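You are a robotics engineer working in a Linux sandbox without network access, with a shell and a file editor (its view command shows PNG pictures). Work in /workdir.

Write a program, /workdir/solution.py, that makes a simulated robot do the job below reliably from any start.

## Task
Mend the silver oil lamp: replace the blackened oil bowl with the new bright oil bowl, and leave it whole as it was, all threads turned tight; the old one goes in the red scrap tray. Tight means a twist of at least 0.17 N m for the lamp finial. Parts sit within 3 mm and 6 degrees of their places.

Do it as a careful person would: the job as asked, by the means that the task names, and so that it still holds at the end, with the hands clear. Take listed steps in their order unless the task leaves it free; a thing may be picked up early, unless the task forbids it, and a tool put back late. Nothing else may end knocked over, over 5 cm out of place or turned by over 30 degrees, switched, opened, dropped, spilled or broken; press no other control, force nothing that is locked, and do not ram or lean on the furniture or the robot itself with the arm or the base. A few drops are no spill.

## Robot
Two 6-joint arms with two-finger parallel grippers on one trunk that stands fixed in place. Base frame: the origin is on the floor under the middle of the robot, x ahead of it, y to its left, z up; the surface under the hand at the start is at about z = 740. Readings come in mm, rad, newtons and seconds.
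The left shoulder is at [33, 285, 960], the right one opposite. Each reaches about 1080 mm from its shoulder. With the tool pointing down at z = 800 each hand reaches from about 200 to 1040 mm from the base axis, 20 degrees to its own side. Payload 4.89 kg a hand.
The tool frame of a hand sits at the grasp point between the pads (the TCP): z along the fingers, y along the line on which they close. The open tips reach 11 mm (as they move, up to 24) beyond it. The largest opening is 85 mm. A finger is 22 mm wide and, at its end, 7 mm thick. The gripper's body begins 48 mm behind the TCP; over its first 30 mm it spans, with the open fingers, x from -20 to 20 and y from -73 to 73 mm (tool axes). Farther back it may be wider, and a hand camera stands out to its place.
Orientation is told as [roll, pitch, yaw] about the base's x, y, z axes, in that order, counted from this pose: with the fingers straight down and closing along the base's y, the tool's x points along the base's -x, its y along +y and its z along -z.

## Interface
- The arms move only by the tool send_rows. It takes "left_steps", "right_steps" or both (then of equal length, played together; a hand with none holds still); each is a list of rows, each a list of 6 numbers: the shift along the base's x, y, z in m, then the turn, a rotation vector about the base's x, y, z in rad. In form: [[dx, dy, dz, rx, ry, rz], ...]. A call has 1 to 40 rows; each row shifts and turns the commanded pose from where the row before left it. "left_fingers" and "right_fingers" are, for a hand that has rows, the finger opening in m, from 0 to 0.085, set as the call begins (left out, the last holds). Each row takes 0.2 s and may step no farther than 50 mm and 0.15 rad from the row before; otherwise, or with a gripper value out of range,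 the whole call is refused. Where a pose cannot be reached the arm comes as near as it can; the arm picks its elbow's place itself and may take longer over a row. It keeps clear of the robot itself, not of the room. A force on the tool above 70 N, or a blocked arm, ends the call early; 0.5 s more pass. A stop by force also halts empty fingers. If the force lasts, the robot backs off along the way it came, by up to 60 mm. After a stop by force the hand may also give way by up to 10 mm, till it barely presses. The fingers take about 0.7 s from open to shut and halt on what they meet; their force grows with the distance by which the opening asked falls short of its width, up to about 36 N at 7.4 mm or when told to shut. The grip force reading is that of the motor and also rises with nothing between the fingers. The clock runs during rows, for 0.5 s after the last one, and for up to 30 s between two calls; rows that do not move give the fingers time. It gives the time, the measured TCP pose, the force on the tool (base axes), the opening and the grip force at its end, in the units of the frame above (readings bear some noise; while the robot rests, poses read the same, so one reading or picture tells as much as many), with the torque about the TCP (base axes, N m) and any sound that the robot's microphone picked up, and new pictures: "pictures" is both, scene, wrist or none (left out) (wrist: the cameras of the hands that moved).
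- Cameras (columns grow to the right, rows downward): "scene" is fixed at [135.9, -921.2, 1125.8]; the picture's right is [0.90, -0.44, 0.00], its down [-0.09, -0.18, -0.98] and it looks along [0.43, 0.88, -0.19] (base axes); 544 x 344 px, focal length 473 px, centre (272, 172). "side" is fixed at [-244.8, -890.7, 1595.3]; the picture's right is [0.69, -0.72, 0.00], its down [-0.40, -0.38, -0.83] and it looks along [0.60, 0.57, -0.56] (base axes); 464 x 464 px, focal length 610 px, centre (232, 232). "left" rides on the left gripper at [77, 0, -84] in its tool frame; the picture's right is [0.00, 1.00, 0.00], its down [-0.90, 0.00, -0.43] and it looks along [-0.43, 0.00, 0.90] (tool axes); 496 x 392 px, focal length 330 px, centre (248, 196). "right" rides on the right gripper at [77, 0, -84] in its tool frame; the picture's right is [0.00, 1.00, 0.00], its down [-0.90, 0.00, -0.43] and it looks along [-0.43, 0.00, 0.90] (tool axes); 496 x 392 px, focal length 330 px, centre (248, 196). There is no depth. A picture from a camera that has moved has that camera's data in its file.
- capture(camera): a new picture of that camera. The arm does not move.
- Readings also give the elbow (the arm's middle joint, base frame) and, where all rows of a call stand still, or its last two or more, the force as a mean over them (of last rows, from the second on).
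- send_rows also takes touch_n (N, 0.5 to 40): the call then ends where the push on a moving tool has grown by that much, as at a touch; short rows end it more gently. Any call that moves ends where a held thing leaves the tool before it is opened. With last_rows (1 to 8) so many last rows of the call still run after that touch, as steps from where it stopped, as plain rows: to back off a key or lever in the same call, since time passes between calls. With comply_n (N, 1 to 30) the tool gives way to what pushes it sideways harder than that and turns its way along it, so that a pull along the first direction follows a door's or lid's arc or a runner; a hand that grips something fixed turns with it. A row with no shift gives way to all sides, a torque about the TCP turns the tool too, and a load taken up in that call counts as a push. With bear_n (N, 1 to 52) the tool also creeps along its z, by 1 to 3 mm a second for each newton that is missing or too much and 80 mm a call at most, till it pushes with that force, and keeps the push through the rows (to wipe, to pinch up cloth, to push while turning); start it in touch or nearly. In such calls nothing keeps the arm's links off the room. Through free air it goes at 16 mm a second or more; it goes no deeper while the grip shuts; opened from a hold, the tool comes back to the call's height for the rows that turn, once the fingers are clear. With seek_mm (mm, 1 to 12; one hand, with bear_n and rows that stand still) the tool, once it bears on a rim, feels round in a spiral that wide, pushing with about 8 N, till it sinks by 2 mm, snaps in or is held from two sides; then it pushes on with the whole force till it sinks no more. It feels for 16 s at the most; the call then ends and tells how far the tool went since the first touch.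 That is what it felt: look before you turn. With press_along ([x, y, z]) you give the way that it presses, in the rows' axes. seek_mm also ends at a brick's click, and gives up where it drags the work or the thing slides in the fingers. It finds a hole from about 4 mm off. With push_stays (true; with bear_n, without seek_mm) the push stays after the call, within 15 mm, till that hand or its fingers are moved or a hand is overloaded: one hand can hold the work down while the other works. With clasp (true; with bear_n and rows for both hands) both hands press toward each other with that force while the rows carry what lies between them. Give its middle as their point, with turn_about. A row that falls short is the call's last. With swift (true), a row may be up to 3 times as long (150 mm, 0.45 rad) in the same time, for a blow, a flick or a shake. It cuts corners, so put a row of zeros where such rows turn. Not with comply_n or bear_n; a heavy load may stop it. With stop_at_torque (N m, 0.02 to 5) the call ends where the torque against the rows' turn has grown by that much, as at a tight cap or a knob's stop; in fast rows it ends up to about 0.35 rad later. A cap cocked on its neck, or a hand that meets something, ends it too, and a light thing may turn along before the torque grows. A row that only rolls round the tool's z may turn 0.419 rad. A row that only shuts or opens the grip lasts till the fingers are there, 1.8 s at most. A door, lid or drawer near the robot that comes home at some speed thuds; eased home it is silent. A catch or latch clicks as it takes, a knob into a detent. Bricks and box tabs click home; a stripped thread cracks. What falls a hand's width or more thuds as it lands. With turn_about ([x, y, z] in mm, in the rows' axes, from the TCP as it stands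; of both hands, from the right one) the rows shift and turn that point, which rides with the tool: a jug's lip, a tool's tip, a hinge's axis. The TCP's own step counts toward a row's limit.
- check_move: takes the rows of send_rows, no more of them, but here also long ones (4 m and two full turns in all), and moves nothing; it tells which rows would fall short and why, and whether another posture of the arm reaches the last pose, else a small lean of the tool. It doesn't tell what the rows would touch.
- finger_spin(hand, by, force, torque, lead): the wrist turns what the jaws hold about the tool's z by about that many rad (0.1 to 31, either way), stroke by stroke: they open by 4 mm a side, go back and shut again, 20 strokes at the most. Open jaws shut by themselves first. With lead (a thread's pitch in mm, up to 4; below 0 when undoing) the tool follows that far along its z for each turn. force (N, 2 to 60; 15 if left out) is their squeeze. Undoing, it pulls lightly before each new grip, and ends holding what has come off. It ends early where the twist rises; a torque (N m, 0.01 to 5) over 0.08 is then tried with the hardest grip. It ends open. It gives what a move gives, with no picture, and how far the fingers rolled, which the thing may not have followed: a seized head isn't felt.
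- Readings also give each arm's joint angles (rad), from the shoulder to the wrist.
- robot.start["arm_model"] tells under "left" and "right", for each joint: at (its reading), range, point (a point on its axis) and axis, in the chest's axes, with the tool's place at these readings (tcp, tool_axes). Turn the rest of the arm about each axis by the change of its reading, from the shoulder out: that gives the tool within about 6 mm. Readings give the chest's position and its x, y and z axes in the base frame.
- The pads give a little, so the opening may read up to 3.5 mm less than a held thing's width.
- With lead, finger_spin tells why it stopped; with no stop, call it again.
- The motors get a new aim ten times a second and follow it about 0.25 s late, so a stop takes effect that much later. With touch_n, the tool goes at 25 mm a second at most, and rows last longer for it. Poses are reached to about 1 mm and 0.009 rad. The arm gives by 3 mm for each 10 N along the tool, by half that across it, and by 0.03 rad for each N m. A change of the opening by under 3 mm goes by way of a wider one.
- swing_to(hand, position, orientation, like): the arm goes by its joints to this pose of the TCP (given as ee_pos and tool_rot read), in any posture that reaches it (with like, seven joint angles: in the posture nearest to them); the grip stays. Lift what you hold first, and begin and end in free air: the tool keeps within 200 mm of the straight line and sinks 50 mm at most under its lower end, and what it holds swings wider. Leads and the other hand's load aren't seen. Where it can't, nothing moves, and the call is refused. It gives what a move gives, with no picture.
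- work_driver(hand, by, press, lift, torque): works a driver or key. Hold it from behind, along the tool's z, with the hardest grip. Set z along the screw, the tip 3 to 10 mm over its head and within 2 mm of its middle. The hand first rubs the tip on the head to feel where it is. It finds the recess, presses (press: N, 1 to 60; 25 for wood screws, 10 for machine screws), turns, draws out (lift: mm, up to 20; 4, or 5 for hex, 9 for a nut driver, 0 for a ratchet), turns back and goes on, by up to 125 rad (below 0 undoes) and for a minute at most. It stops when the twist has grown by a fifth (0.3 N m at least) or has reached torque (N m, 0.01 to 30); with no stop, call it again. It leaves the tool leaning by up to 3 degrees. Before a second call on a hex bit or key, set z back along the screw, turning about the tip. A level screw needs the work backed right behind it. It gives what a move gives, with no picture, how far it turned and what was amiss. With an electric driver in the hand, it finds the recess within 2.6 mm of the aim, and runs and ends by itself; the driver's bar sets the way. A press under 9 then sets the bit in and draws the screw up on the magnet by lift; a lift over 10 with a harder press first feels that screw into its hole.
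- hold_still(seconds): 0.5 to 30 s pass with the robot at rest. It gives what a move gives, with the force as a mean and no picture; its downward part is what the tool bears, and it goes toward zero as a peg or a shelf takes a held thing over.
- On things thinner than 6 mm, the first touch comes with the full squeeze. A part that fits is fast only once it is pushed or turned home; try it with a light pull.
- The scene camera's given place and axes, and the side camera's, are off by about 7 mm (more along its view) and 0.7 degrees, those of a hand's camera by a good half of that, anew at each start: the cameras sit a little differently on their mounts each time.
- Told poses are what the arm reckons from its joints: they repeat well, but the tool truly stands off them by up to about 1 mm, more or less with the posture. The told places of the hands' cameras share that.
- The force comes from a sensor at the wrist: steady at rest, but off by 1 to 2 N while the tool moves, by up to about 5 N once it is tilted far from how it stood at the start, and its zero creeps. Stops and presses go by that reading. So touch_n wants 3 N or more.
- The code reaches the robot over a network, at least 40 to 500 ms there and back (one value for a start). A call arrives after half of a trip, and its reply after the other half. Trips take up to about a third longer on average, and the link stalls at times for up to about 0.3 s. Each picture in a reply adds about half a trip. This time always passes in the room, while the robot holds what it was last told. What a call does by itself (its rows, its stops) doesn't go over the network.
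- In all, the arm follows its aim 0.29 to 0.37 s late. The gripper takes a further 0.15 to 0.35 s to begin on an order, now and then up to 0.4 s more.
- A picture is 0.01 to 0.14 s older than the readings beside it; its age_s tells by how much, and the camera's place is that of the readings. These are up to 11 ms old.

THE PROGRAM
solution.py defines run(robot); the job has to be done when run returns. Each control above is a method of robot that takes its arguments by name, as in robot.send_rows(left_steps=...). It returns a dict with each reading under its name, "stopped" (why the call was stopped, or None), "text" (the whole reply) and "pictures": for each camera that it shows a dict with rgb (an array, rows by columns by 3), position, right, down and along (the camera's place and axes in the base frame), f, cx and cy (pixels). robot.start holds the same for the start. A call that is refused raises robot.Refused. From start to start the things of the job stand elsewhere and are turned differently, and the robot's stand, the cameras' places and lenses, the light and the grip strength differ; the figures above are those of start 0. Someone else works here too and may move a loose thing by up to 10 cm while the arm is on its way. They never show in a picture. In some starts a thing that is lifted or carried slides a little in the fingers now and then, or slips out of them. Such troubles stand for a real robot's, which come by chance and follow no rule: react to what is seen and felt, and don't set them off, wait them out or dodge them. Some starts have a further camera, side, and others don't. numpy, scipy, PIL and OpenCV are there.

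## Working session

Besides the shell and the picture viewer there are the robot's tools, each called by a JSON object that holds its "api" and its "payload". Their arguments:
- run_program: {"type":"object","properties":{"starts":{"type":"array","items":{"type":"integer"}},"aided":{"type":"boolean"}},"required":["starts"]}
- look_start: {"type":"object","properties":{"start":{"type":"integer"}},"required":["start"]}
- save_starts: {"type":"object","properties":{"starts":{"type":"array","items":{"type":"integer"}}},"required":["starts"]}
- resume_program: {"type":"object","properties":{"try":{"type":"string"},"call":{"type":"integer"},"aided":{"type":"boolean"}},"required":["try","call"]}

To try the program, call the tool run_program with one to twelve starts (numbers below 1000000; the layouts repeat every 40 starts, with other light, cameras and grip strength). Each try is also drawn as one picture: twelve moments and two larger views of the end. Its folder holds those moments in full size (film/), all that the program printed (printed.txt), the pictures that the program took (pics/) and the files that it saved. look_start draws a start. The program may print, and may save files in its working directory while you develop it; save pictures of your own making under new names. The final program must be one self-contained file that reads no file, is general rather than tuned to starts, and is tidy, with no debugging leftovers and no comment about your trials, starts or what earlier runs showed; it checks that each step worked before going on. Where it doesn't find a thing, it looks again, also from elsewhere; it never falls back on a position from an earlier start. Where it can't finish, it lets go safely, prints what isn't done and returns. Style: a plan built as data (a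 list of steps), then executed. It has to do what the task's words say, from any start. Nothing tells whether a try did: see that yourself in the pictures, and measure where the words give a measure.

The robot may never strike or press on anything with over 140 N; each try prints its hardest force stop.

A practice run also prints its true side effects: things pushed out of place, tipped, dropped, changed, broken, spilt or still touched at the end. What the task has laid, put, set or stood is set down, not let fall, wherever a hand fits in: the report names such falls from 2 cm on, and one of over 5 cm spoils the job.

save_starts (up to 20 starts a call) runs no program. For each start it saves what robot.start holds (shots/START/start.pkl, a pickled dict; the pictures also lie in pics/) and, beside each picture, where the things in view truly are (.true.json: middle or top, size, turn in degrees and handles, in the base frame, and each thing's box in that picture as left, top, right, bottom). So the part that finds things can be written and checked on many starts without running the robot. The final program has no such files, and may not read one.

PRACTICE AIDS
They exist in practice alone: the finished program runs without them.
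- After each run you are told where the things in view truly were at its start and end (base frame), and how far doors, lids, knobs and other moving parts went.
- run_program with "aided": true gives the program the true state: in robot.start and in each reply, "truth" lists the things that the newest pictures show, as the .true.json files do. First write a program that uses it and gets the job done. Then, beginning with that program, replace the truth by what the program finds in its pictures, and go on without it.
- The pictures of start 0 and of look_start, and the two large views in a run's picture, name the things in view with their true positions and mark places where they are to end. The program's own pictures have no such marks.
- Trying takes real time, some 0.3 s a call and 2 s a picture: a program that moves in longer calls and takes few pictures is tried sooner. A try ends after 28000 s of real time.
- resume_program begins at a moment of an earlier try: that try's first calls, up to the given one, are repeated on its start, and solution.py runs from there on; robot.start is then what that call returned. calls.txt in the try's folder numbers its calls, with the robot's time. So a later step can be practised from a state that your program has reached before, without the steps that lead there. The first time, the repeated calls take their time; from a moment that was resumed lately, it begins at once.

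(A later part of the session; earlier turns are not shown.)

```bash
cd /workdir && sed -n 1,330p src/c_job.py
```

```text
# ------------------------------------------------------------------- the job

BOWL_SEAT, COLLAR_SEAT, FINIAL_SEAT = BOARD_Z + 114, BOARD_Z + 148, BOARD_Z + 176
THREAD_START = BOARD_Z + 182         # where the loose finial rests on the rod
ROD_TOP = BOARD_Z + 187
PITCH = 1.0
TRAY_FLOOR = BOARD_Z + 4
HOVER = BOARD_Z + 105                # of the TCP: clear of all that lies on the board
OVER_LAMP = BOARD_Z + 252            # of the TCP: clear of the whole lamp
TIGHT = 0.25                         # N m: the 0.17 that is asked, and room for the sensor's error
SEEN = 0.4                           # the share of its outline by which a thing counts as seen
ATTEMPTS = 7

# Balls round the fingers, the gripper's body and the camera: tool frame x, y, z and radius.
HAND_BALLS = np.array([[0, 28, 8, 13], [0, -28, 8, 13], [0, 42, -35, 22], [0, -42, -35, 22],
                       [0, 42, -70, 26], [0, -42, -70, 26], [0, 0, -110, 40], [0, 0, -170, 45],
                       [80, 0, -92, 30], [50, 0, -115, 25]], float)


@dataclass(eq=False)
class Part(Thing):
    seat: float = 0.0                # the height of its underside on the lamp
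    grip: float = 0.0                # the height of the TCP over its underside
    width: float = 0.0               # what the fingers read when they hold it

    @property
    def opening(self):
        return self.width + 18

    def grip_place(self, yaw=0.0, lean=0.0):
        """Where the TCP is when the middle of the pads, 12.5 mm before it, is on the part."""
        pinch = self.place + (self.grip - 12.5 + 8 * np.sin(lean)) * UP
        return pinch - 12.5 * tool_axes(yaw, lean)[:, 2]


class Job:
    def __init__(self, robot):
        self.start = robot.start
        self.arms = [Arm(robot, 'left'), Arm(robot, 'right')]
        self.arm = None
        self.board = Thing('work board', BOARD)
        self.foot = Thing('lamp', FOOT)
        self.tray = Thing('scrap tray', TRAY)
        self.old_bowl = Part('blackened bowl', OLD_BOWL, seat=BOWL_SEAT, grip=37, width=23.6)
        self.new_bowl = Part('bright bowl', NEW_BOWL, seat=BOWL_SEAT, grip=37, width=23.6)
        self.collar = Part('collar', COLLAR, seat=COLLAR_SEAT, grip=29, width=30.8)
        self.finial = Part('finial', FINIAL, seat=THREAD_START, grip=25, width=24.6)
        self.stack = []                  # the parts on the rod, from the lowest up
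        self.seat_yaws = {}              # how the part on each seat was turned at first

    # What is where.

    def known(self):
        things = (self.foot, self.tray, self.old_bowl, self.new_bowl, self.collar, self.finial)
        return [thing for thing in things if thing.place is not None]

    def on_axis(self, height):
        return np.array([*self.foot.place[:2] + self.arm.slant * (height - BOARD_Z), height])

    def on_board(self, places):
        """Places in the board's axes: away from the robot, to the left, up."""
        return (places - self.board.place) @ self.board.axes

    def covers(self, guess):
        """The things that may hide a thing if it stands as guessed."""
        others = [t for t in self.known() if t.name != guess.name]
        if guess.shape is FOOT:
            others = [t.at(np.array([*guess.place[:2], t.place[2]])) if t in self.stack else t
                      for t in others]
        return [t for t in others if t.place[2] > guess.place[2] + 2]

    def best_fit(self, view, guesses, **options):
        fits = [fit([view], [guess], self.covers(guess), **options) for guess in guesses]
        return max(((shares[0], things[0]) for things, shares, _ in fits),
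                   key=lambda pair: pair[0], default=(0, None))

    def spot(self, thing, view, centre=None, span=130):
        """Seek a standing thing in a view, at its last place and round centre; note where it is."""
        share, found = self.best_fit(view, [thing] if centre is None else [])
        if share < 0.7:
            guesses = scan([view], thing, thing.place if centre is None else centre, span)
            guesses = [g for g in guesses
                       if (abs(self.on_board(g.place)[:2]) < BOARD_HALF + 90).all()]
            share, found = self.best_fit(view, guesses + [found] * bool(found))
        if share < SEEN:
            return False
        self.note(thing, found)
        return True

    def note(self, thing, found):
        thing.place, thing.axes = found.place, found.axes
        if thing is self.foot:
            for part in self.stack:
                part.place = self.on_axis(part.place[2])

    def viewpoint(self, arm, point, swing=0.0):
        """A pose from which the arm's camera overlooks the point, and how awkward it is."""
        angle = 0.09 if arm.held else 0.24
        sight = np.array([-np.sin(angle), 0, np.cos(angle)])
        options = []
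        for distance, lean, aside in itertools.product((540, 470, 400), np.arange(0, 0.7, 0.1),
                                                       np.arange(-1.5, 1.6, 0.25)):
            yaw = self.board.yaw + aside
            axes = tool_axes(yaw, lean)
            place = point - axes @ (distance * sight + arm.eye)
            if place[2] > OVER_LAMP + 40 and arm.reaches(place, axes, 15):
                cost = 2 * lean + abs(aside - swing) + (540 - distance) / 150
                options.append((cost, (place, yaw, lean)))
        return min(options, key=lambda option: option[0], default=(np.inf, None))

    def overviews(self, *points):
        """Views from high up: of the given points, then of the whole board from several sides."""
        points += tuple(self.board.place + s * self.board.axes[:, 1] for s in (0, 180, -180))
        for swing, point in itertools.product((0.0, 0.75, -0.75), points):
            _, pose = self.viewpoint(self.arm, np.array([*point[:2], BOARD_Z]), swing)
            if pose:
                self.travel(*pose, opening=None if self.arm.held else 85)
                yield self.arm.look()

    def search(self, thing):
        """Find a thing that is not where it was."""
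        if not any(self.spot(thing, view, self.board.place, 400)
                   for view in self.overviews(thing.place)):
            raise Failure(f'the {thing.name} is nowhere to be seen standing')

    def study_hold(self, view):
        """See how the held part sits in the fingers; gives its tilt."""
        arm, part = self.arm, self.arm.held
        loose = dict(spread=np.array([4, 1, 4, 0.005, 0.08, 0.1]), frame=arm.axes)
        share, found = self.best_fit(view, [part], **loose)
        if share < 0.7:
            guesses = [part.at(part.place + arm.axes @ [x, 0, z])
                       for x, z in itertools.product((-6, 0, 6), (0, 7, 14))]
            share, found = self.best_fit(view, guesses, **loose)
        if share < SEEN:
            return np.inf
        self.note(part, found)
        arm.attach(part)
        return np.arccos(min(1.0, part.axes[2, 2]))

    # Getting about.

    def clearance(self, arm, place, axes, handled=()):
        """The least gap between the hand in this pose and all but the handled things."""
        centres = np.vstack([place + HAND_BALLS[:, :3] @ axes.T, arm.wrist_joints(place, axes)])
        radii = np.array([*HAND_BALLS[:, 3], 55, 55, 55])
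        posts = [(t.place, np.linalg.norm(t.shape.plan, axis=1).max(), t.place[2], t.place[2] + 40)
                 for t in self.known() if t not in handled and t is not arm.held]
        if self.foot.place is not None and self.foot not in handled:
            posts.append((self.foot.place, 16, BOARD_Z, ROD_TOP))
        z = centres[:, 2]
        gaps = [np.maximum.reduce([apart(centres, middle) - radius, low - z, z - high])
                for middle, radius, low, high in posts]
        away, along, height = self.on_board(centres).T
        leaflet = 0.87 * (BOARD_HALF[0] + 35 - away) + 0.5 * height
        heaps = 0.7 * (BOARD_HALF[1] - abs(along) + np.maximum(height - 40, 20))
        gaps += [np.maximum(leaflet, height - 255), np.maximum(heaps, height - 140)]
        return (np.min(gaps, axis=0) - radii).min()

    def travel(self, place, yaw, lean=0.0, opening=None):
        """Take the hand to a pose, as high as the things on the way ask."""
        arm = self.arm
        heading = arm.heading(place, tool_axes(yaw, lean))
        yaw = heading + wrap(yaw - heading)
        way = np.linspace(arm.aim, place, int(apart(arm.aim, place) / 15) + 2)
        turns = [tool_axes(*pair) for pair in np.linspace((arm.yaw, arm.lean), (yaw, lean), 5)]
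        for point in way:
            point[2] = max(point[2], HOVER)
            if arm.held and apart(point, self.foot.place) < 115:
                point[2] = max(point[2], ROD_TOP + 14 + arm.place[2] - arm.held.place[2])
            while (point[2] < OVER_LAMP + 40
                   and min(self.clearance(arm, point, axes) for axes in turns) < 12):
                point[2] += 8
        heights = ndimage.maximum_filter1d(way[:, 2], 3)
        way[:, 2] = np.minimum(np.maximum.accumulate(heights),
                               np.maximum.accumulate(heights[::-1])[::-1])
        arm.follow([*way, place], yaw, lean, opening)

    def withdraw(self, arm):
        """Take a hand up and out to its own side."""
        side = np.sign(arm.base[1])
        rest = np.array([arm.base[0] + 380, arm.base[1] + side * 200, BOARD_Z + 400])
        inward = (arm.base - arm.aim) * [1, 1, 0]
        if arm.aim[2] < OVER_LAMP + 80:
            self.arm = arm
            place = np.array([*arm.aim[:2], OVER_LAMP + 90])
            while not arm.reaches(place, spare=15):
                place += 0.03 * inward
            self.travel(place, arm.heading(place))
        arm.follow([rest], arm.heading(rest), 0.0)

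    def use(self, arm):
        """Work with this arm from now on, the other one out of its way."""
        if arm is not self.arm:
            self.withdraw(next(other for other in self.arms if other is not arm))
            self.arm = arm

    def stance(self, arm, part, lean, handled):
        """The best yaw for gripping a part where it stands, and how awkward that is."""
        options = [(np.inf, 0.0)]
        top = ROD_TOP + 14 + part.grip if self.foot in handled else HOVER
        for twist in np.arange(-2.4, 2.5, 0.3):
            yaw = arm.heading(part.place) + twist
            place, axes = part.grip_place(yaw, lean), tool_axes(yaw, lean)
            if arm.reaches(place, axes) and arm.reaches(np.array([*place[:2], top]), axes):
                cramped = max(0, 25 - self.clearance(arm, place, axes, handled))
                options.append((cramped ** 2 / 10 + 3 * abs(twist) + 100 * lean, yaw))
        return min(options)

    def calibrate(self):
        """Learn how the working hand's camera is mounted, from views round the lamp's axis."""
        arm, top = self.arm, self.stack[-1] if self.stack else self.collar
        marks = [self.foot] + [part for part in self.stack if part is not self.collar]
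        low = (top.place[2] if self.stack else top.seat) + top.grip + 4
        high = next((z for z in OVER_LAMP + np.array([60, 40, 20]) if arm.reaches(self.on_axis(z))),
                    OVER_LAMP)
        views = []
        for height, twist in ((high, -1.3), (high, 1.8), (low, np.pi - MOST_TWIST),
                              (low, -MOST_TWIST)):
            yaw = arm.heading(self.foot.place) + twist
            if views:
                arm.roll(yaw - arm.yaw)
                arm.go(self.on_axis(arm.aim[2]))
                if arm.feel(height - arm.aim[2]):
                    raise Setback('the hand touched something over the lamp')
                view, before = arm.look(), self.foot.place
                if not self.spot(self.foot, view) or apart(before, self.foot.place) > 25:
                    raise Setback('the lamp is not where it was')
            else:
                view = self.hover(self.foot, height, yaw, opening=60)
            views.append(view)
            fitted, shares, arm.mount = fit(views, marks, [self.collar] * (self.collar in self.stack),
                                            mount=arm.mount, reaches=(12, 7, 4, 2, 1, 1))
            for mark, found in zip(marks, fitted):
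                self.note(mark, found)
        if min(shares) < SEEN:
            arm.mount = np.zeros(6)
            raise Setback('the views of the lamp do not agree')
        if self.finial in marks:
            arm.slant = 0.8 * (self.finial.place - self.foot.place)[:2] / (ROD_TOP - BOARD_Z)
        arm.calibrated = True

    def hover(self, thing, height, yaw, lean=0.0, opening=None):
        """Go over a thing, and after it if it has moved; gives a view that shows it."""
        for _ in range(4):
            place = np.array([*thing.place[:2], height])
            place[:2] -= tool_axes(yaw, lean)[:2, 2] * (height - thing.place[2] - 25) / np.cos(lean)
            before = thing.place
            self.travel(place, yaw, lean, opening)
            view = self.arm.look()
            if not self.spot(thing, view):
                self.search(thing)
            elif apart(before, thing.place) < 15:
                return view
            if apart(before, thing.place) > 30:
                raise Setback(f'the {thing.name} has been moved')
        raise Setback(f'the {thing.name} does not show from close by')

    # Handling the parts.

    def pick(self, part, goal=None):
        """Grip a part where it stands, in a way that also suits the goal."""
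        on_rod = part in self.stack
        handled = [part, self.foot, *self.stack] if on_rod else [part, self.tray]
        options = []
        for arm, lean in itertools.product(self.arms, (0.0, 0.2, 0.35, 0.45, 0.55, 0.65)):
            cost, yaw = self.stance(arm, part, lean, handled)
            if goal is not None:
                cost += min(1000, self.stance(arm, part.at(goal), lean, [part, self.tray])[0])
            options.append((cost + 15 * (arm is not self.arm), arm, yaw, lean))
        cost, arm, yaw, lean = min(options, key=lambda option: option[0])
        if cost == np.inf:
            raise Failure(f'the {part.name} is out of reach')
        self.use(arm)
        if not arm.calibrated:
            self.calibrate()
        if on_rod:
            view = self.hover(self.foot, OVER_LAMP - 20 * (part is not self.finial), yaw,
                              opening=part.opening)
            share, found = self.best_fit(view, [part] + scan([view], part, part.place, 70, 1))
            if share < SEEN or apart(found.place, self.foot.place) > 3:
                raise Slipped(f'the {part.name} does not show on the rod')
            self.note(part, found.at(part.place))
            self.seat_yaws.setdefault(part.seat, part.yaw)
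        else:
            self.hover(part, HOVER, yaw, lean, part.opening)
        place = part.grip_place(yaw, lean)
        arm.follow([np.array([*place[:2], arm.aim[2]])], yaw, lean)
        if arm.feel(place[2] - arm.aim[2]):
            raise Setback(f'the fingers met something on the way to the {part.name}')
        mark, before = self.foot if on_rod and not lean else part, part.place
        if not self.spot(mark, arm.look()) or apart(before, part.place) > 5:
            raise Setback(f'the {part.name} is not between the fingers')
        arm.settle(part.grip_place(yaw, lean))
        self.close_on(part)

    def close_on(self, part):
        arm = self.arm
        arm.shut()
        if abs(arm.width - part.width) > 3:
            arm.let_go(part.opening)
            raise Setback(f'the fingers did not close on the {part.name}')
        across = arm.axes[:, 1]
        part.place = part.place - across * ((part.place - arm.place) @ across)
        arm.attach(part)

    def slide_along_rod(self, height, slow=0.0):
        """Move the held part along the rod till its underside is at height, easing it if it binds."""
        arm, part = self.arm, self.arm.held
        for _ in range(6):
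            rise = height - part.place[2]
            if not arm.feel(rise - slow / 2, slow) or abs(height - part.place[2]) < 2.5:
                return
            arm.settle(arm.place + self.on_axis(part.place[2]) - part.place)
            arm.send([[*np.clip(0.25 * arm.force[:2], -1, 1) / 1000, 0, 0, 0, 0]])
        arm.let_go(part.opening)
        raise Slipped(f'the {part.name} binds on the rod')

    def lift(self):
        arm, part = self.arm, self.arm.held
        if part in self.stack:
            self.slide_along_rod(ROD_TOP + 18)
            self.stack.remove(part)
        else:
            arm.rise(HOVER)

    def set_down(self, place):
        """Lower the held part onto a place till it touches, let go, and see that it stands."""
```

```bash
cd /workdir && sed -n 331,800p src/c_job.py
```

```text
        arm, part = self.arm, self.arm.held
        arm.go(arm.aim + (place - part.place) * [1, 1, 0])
        for _ in range(3):
            touched = arm.feel(place[2] - 8 - part.place[2], slow=16, touch=3.5)
            if touched and part.place[2] < place[2] + 4:
                break
        if not touched or part.place[2] > place[2] + 18:
            raise Setback(f'the {part.name} did not come to rest where it should')
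        arm.let_go(part.opening)
        part.place, part.axes = np.array([*part.place[:2], place[2]]), turn(part.yaw * UP)
        arm.go(arm.aim - arm.aim_axes[:, 2] * (HOVER - arm.aim[2]) / np.cos(arm.lean))
        if not self.spot(part, arm.look()):
            raise Slipped(f'the {part.name} does not stand where it was put')

    def free_place(self, part, taken):
        """A roomy place on the board near the lamp that the working arm reaches well."""
        places = level_grid(self.board.place, BOARD_Z, 350, 10).reshape(-1, 3)
        margin = (BOARD_HALF - abs(self.on_board(places)[:, :2])).min(1) - part.shape.radius
        others = [(t.place, np.linalg.norm(t.shape.plan, axis=1).max())
                  for t in self.known() if t is not part] + [(place, 0) for place in taken]
        room = np.min([apart(places, middle) - radius for middle, radius in others], axis=0)
        merit = (np.minimum(np.minimum(room - part.shape.radius, 2 * margin), 85)
                 - 0.08 * apart(places, self.foot.place) - 0.04 * apart(places, self.arm.base))
        for place in places[np.argsort(-merit)][:np.sum(margin > 15) // 2]:
            if self.arm.reaches(np.array([*place[:2], HOVER]), spare=25):
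                return place
        raise Failure(f'there is no room on the board for the {part.name}')

    def to_board(self):
        arm, part = self.arm, self.arm.held
        lean, taken = round(arm.lean / 0.05) * 0.05, []
        for _ in range(6):
            place = self.free_place(part, taken)
            _, yaw = self.stance(arm, part.at(place), lean, [part])
            back = tool_axes(yaw, lean) @ [part.shape.radius - 12, 0, -80]
            self.travel(np.array([*(place + back)[:2], HOVER + 10]), yaw, lean)
            view = arm.look()
            self.study_hold(view)
            view.cover(view.hidden, part.points())
            patch = level_grid(place, BOARD_Z, part.shape.radius + 20, 2)
            strange = sample((1 - view.layers['navy']) * (1 - view.hidden), view.project(patch))
            strange = ndimage.binary_opening(strange > 0.8, iterations=3)
            if not strange.any():
                return self.set_down(place)
            taken += list(patch[strange][::10])
        raise Failure(f'no clear place was found for the {part.name}')

    def to_tray(self):
        arm, part = self.arm, self.arm.held
        lean = round(arm.lean / 0.05) * 0.05
        cost, yaw = self.stance(arm, part.at(self.tray.place), lean, [part, self.tray])
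        if cost == np.inf:
            self.to_board()
            raise Setback('the tray is out of reach with this grip')
        self.study_hold(self.hover(self.tray, HOVER, yaw, lean))
        self.set_down(np.array([*self.tray.place[:2], TRAY_FLOOR]))
        if not self.in_tray(part):
            raise Slipped(f'the {part.name} is not in the tray')

    def in_tray(self, part):
        return (abs((part.place - self.tray.place) @ self.tray.axes)[:2] < 28).all()

    def to_rod(self):
        arm, part = self.arm, self.arm.held
        if abs(arm.lean) > 0.1 or not arm.reaches(self.on_axis(ROD_TOP + 14 + part.grip)):
            self.to_board()
            raise Setback(f'the {part.name} needs an upright grip')
        for _ in range(4):
            yaw = self.yaw_on_rod(part)
            view = self.hover(self.foot, ROD_TOP + 14 + arm.place[2] - part.place[2], yaw)
            if self.study_hold(view) > 0.06 or abs(arm.width - part.width) > 2:
                break
            arm.follow([arm.aim + self.on_axis(ROD_TOP + 3) - part.place], self.yaw_on_rod(part), 0.0)
            arm.settle(arm.place + self.on_axis(ROD_TOP) - part.place)
            if self.enter_rod():
                self.stack.append(part)
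                if part is not self.finial:
                    self.slide_along_rod(part.seat, slow=12)
                    self.leave_on_rod()
                return
            arm.rise(arm.place[2] + 14)
        self.to_board()
        raise Setback(f'the {part.name} sat askew in the fingers')

    def yaw_on_rod(self, part):
        """The hand's yaw that turns the held part as the one on its seat was turned at first."""
        heading = self.arm.heading(self.foot.place)
        if part is self.finial:
            return heading + MOST_TWIST
        twist = self.arm.yaw + self.seat_yaws[part.seat] - part.yaw - heading
        return heading + np.clip(wrap(twist, TURN / max(part.shape.folds, 1)), -MOST_TWIST, MOST_TWIST)

    def enter_rod(self):
        """Lower the held part's bore over the rod's tip, feeling for it if need be."""
        arm, part = self.arm, self.arm.held
        arm.feel(-12, slow=12, touch=3.5)
        if part.place[2] > ROD_TOP - 2.5:
            arm.send([STILL] * 3, bear_n=6, seek_mm=4)
        return part.place[2] < ROD_TOP - 2.5

    def leave_on_rod(self):
        """Let go of the part on its seat, and see that it sits there."""
        arm, part = self.arm, self.arm.held
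        arm.let_go(part.opening)
        part.place, part.axes = self.on_axis(part.seat), turn(part.yaw * UP)
        arm.rise(OVER_LAMP - 20)
        if not self.sits_on_rod(part, arm.look()):
            raise Slipped(f'the {part.name} does not show on its seat')

    def sits_on_rod(self, part, view):
        seat = self.on_axis(part.seat)
        guesses = [part.at(seat, turn(part.yaw * UP))] + scan([view], part, seat, 70, 1)
        share, found = self.best_fit(view, guesses)
        if share < SEEN or apart(found.place, seat) > 2.5:
            return False
        self.note(part, found)
        return True

    def recover(self, part):
        """Find a part that got away: back on the rod, in the tray or on the board."""
        arm = self.arm
        arm.let_go(part.opening)
        if part in self.stack:
            self.stack.remove(part)
        part.place, part.axes = np.array([*part.place[:2], BOARD_Z]), turn(part.yaw * UP)
        if apart(part.place, self.foot.place) < 20:
            view = self.hover(self.foot, OVER_LAMP, arm.yaw)
            if self.sits_on_rod(part, view):
                return self.stack.append(part)
        arm.rise(HOVER)
        if not self.spot(part, arm.look()):
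            self.search(part)
        if self.in_tray(part):
            part.place = np.array([*part.place[:2], TRAY_FLOOR])

    # The finial's thread.

    def grip_finial(self, twist):
        """Centre the open hand on the lamp's axis with the wrist rolled by twist, and shut it."""
        arm, finial = self.arm, self.finial
        height = finial.place[2] + finial.grip + 2
        yaw = arm.heading(self.foot.place) + twist
        if apart(arm.place, self.foot.place) > 4 or abs(arm.aim[2] - height) > 6:
            self.hover(self.foot, OVER_LAMP, yaw, opening=finial.opening)
            arm.go(self.on_axis(OVER_LAMP))
            if arm.feel(height - arm.aim[2]):
                raise Setback('the fingers met something on the way to the finial')
        arm.roll(yaw - arm.yaw, (height - arm.aim[2]) * UP)
        if not self.spot(self.foot, arm.look()) or apart(arm.place, self.foot.place) > 6:
            raise Setback('the lamp is not under the hand')
        arm.settle(finial.place)
        self.close_on(finial)

    def twist_finial(self, angle, step, **options):
        """Turn the held finial along its thread, pressing so that the lamp stands firm.

        Gives how far it was turned.
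        """
        arm, before = self.arm, self.arm.yaw
        arm.press(2.5)
        stopped = arm.roll(angle, angle / TURN * PITCH * UP, step, **options)
        if not stopped:
            arm.press(-2.5)
        return arm.yaw - before

    def release_finial(self, height):
        self.arm.let_go(self.finial.width + 12)
        self.finial.place, self.finial.axes = self.on_axis(height), np.eye(3)

    def finial_holds(self):
        """Try the held finial with a light pull."""
        before = self.arm.aim
        holds = self.arm.feel(3.5, slow=3.5, touch=4) or self.arm.force[2] < -4.5
        self.arm.go(before)
        return holds

    # The steps of the plan.

    def survey(self):
        """Find the board, the lamp with its old bowl, the new bowl and the tray."""
        views = [View(picture) for picture in self.start['pictures'].values()]
        boards = scan(views, self.board, np.array([650, 0, BOARD_Z]), 750, 1)
        if not boards:
            raise Failure('the work board is nowhere to be seen')
        self.note_board(boards[0])
        self.use(min(self.arms, key=lambda arm: self.viewpoint(arm, self.board.place)[0]
                     + apart(arm.base, self.board.place) / 1000))
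        wanted = {self.old_bowl: BOWL_SEAT, self.new_bowl: BOARD_Z, self.tray: BOARD_Z}
        for view in self.overviews():
            wanted = {thing: z for thing, z in wanted.items()
                      if not self.spot(thing, view, np.array([*self.board.place[:2], z]), 400)}
            if not wanted:
                break
        else:
            raise Failure(f'the {next(iter(wanted)).name} is nowhere to be seen')
        self.foot.place = np.array([*self.old_bowl.place[:2], BOARD_Z])
        self.collar.place, self.finial.place = self.on_axis(COLLAR_SEAT), self.on_axis(FINIAL_SEAT)
        self.stack = [self.old_bowl, self.collar, self.finial]

    def note_board(self, found):
        outward = bearing(found.place)
        self.note(self.board, found.at(found.place, turn((outward + wrap(found.yaw - outward, np.pi)) * UP)))

    def take_aim(self):
        """Bring the nearer hand to the lamp and measure both lamp and camera."""
        self.use(min(self.arms, key=lambda arm: apart(arm.base, self.foot.place)
                     - 100 * (arm is self.arm and arm.reaches(self.on_axis(OVER_LAMP), spare=100))))
        self.calibrate()

    def unscrew(self):
        finial = self.finial
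        for _ in range(14):
            height = finial.place[2]
            self.grip_finial(-MOST_TWIST)
            height += self.twist_finial(2 * MOST_TWIST, 0.2 if height == FINIAL_SEAT else 0.4) / TURN * PITCH
            if height > THREAD_START and not self.finial_holds():
                return
            self.release_finial(min(height, THREAD_START))
        raise Failure('the finial does not come off')

    def carry(self, name, deliver):
        """Pick a part up, unless it is in hand, and deliver it."""
        part = getattr(self, name)
        try:
            if self.arm.held is not part:
                self.pick(part, self.tray.place if deliver is Job.to_tray else None)
            self.lift()
            deliver(self)
        except Slipped:
            self.recover(part)
            raise

    def screw_down(self):
        """Run the finial down its thread till it begins to bite."""
        finial = self.finial
        height = THREAD_START if self.arm.held else finial.place[2]
        for _ in range(14):
            if not self.arm.held:
                self.grip_finial(MOST_TWIST)
            near_seat = height < FINIAL_SEAT + 1.4
            turned = self.twist_finial(-2 * MOST_TWIST, 0.15 if near_seat else 0.3, stop_at_torque=0.1)
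            height = max(FINIAL_SEAT, height + turned / TURN * PITCH)
            self.release_finial(height)
            if turned > 0.1 - 2 * MOST_TWIST and self.tighten():
                return
        raise Failure('the finial does not get tight')

    def tighten(self):
        """Turn the finial on in small steps; True once it resists with the wanted twist."""
        arm, height = self.arm, self.finial.place[2]
        arm.follow([arm.aim], arm.yaw, 0.0)
        self.grip_finial(1.2)
        arm.press(3.5)
        twists = []
        while len(twists) < 30 and np.mean(twists[-2:] or 0) < TIGHT - 0.015:
            arm.roll(-0.07)
            twists.append(arm.torque)
            if len(twists) > 7 and max(twists) < 0.08:
                break
        arm.press(-3.5)
        tight = max(twists) > TIGHT - 0.02
        self.release_finial(FINIAL_SEAT if tight else height)
        return tight

    def inspect(self):
        """Look the lamp over, and take the hand away."""
        view = self.hover(self.foot, OVER_LAMP, self.arm.yaw, opening=60)
        for part in self.stack:
            share, found = self.best_fit(view, [part])
            if part is not self.collar and (share < SEEN or apart(found.place, self.foot.place) > 2.5):
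                raise Failure(f'the {part.name} does not sit in its place')
        self.withdraw(self.arm)

    def give_up(self):
        """Put down what is held and take the hand away."""
        arm = self.arm
        if arm is None:
            return
        if arm.held and arm.held not in self.stack:
            self.to_board()
        arm.let_go(50)
        self.withdraw(arm)


PLAN = [
    ('find the lamp, the bright bowl and the scrap tray', Job.survey),
    ('measure the lamp from close by', Job.take_aim),
    ('unscrew the finial', Job.unscrew),
    ('stand the finial on the board', Job.carry, 'finial', Job.to_board),
    ('stand the collar on the board', Job.carry, 'collar', Job.to_board),
    ('lay the blackened bowl in the scrap tray', Job.carry, 'old_bowl', Job.to_tray),
    ('put the bright bowl on the rod', Job.carry, 'new_bowl', Job.to_rod),
    ('put the collar back on the rod', Job.carry, 'collar', Job.to_rod),
    ('put the finial back on the rod', Job.carry, 'finial', Job.to_rod),
    ('screw the finial tight', Job.screw_down),
    ('check the lamp and take the hands away', Job.inspect),
]


def perform(job, action, arguments):
    for _ in range(ATTEMPTS):
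        try:
            return action(job, *arguments)
        except Setback as setback:
            reason = str(setback)
            print(f'Setback: {reason}.')
    raise Failure(reason)


def run(robot):
    job = Job(robot)
    for index, (_, action, *arguments) in enumerate(PLAN):
        try:
            perform(job, action, arguments)
        except (Failure, robot.Refused) as failure:
            print(f'Stopped: {failure}.')
            print('Not done: ' + '; '.join(step[0] for step in PLAN[index:]) + '.')
            try:
                job.give_up()
            except (Failure, Setback, robot.Refused) as trouble:
                print(f'The hand could not be cleared: {trouble}.')
            return
    print('The lamp is mended and the blackened bowl is in the scrap tray.')
```

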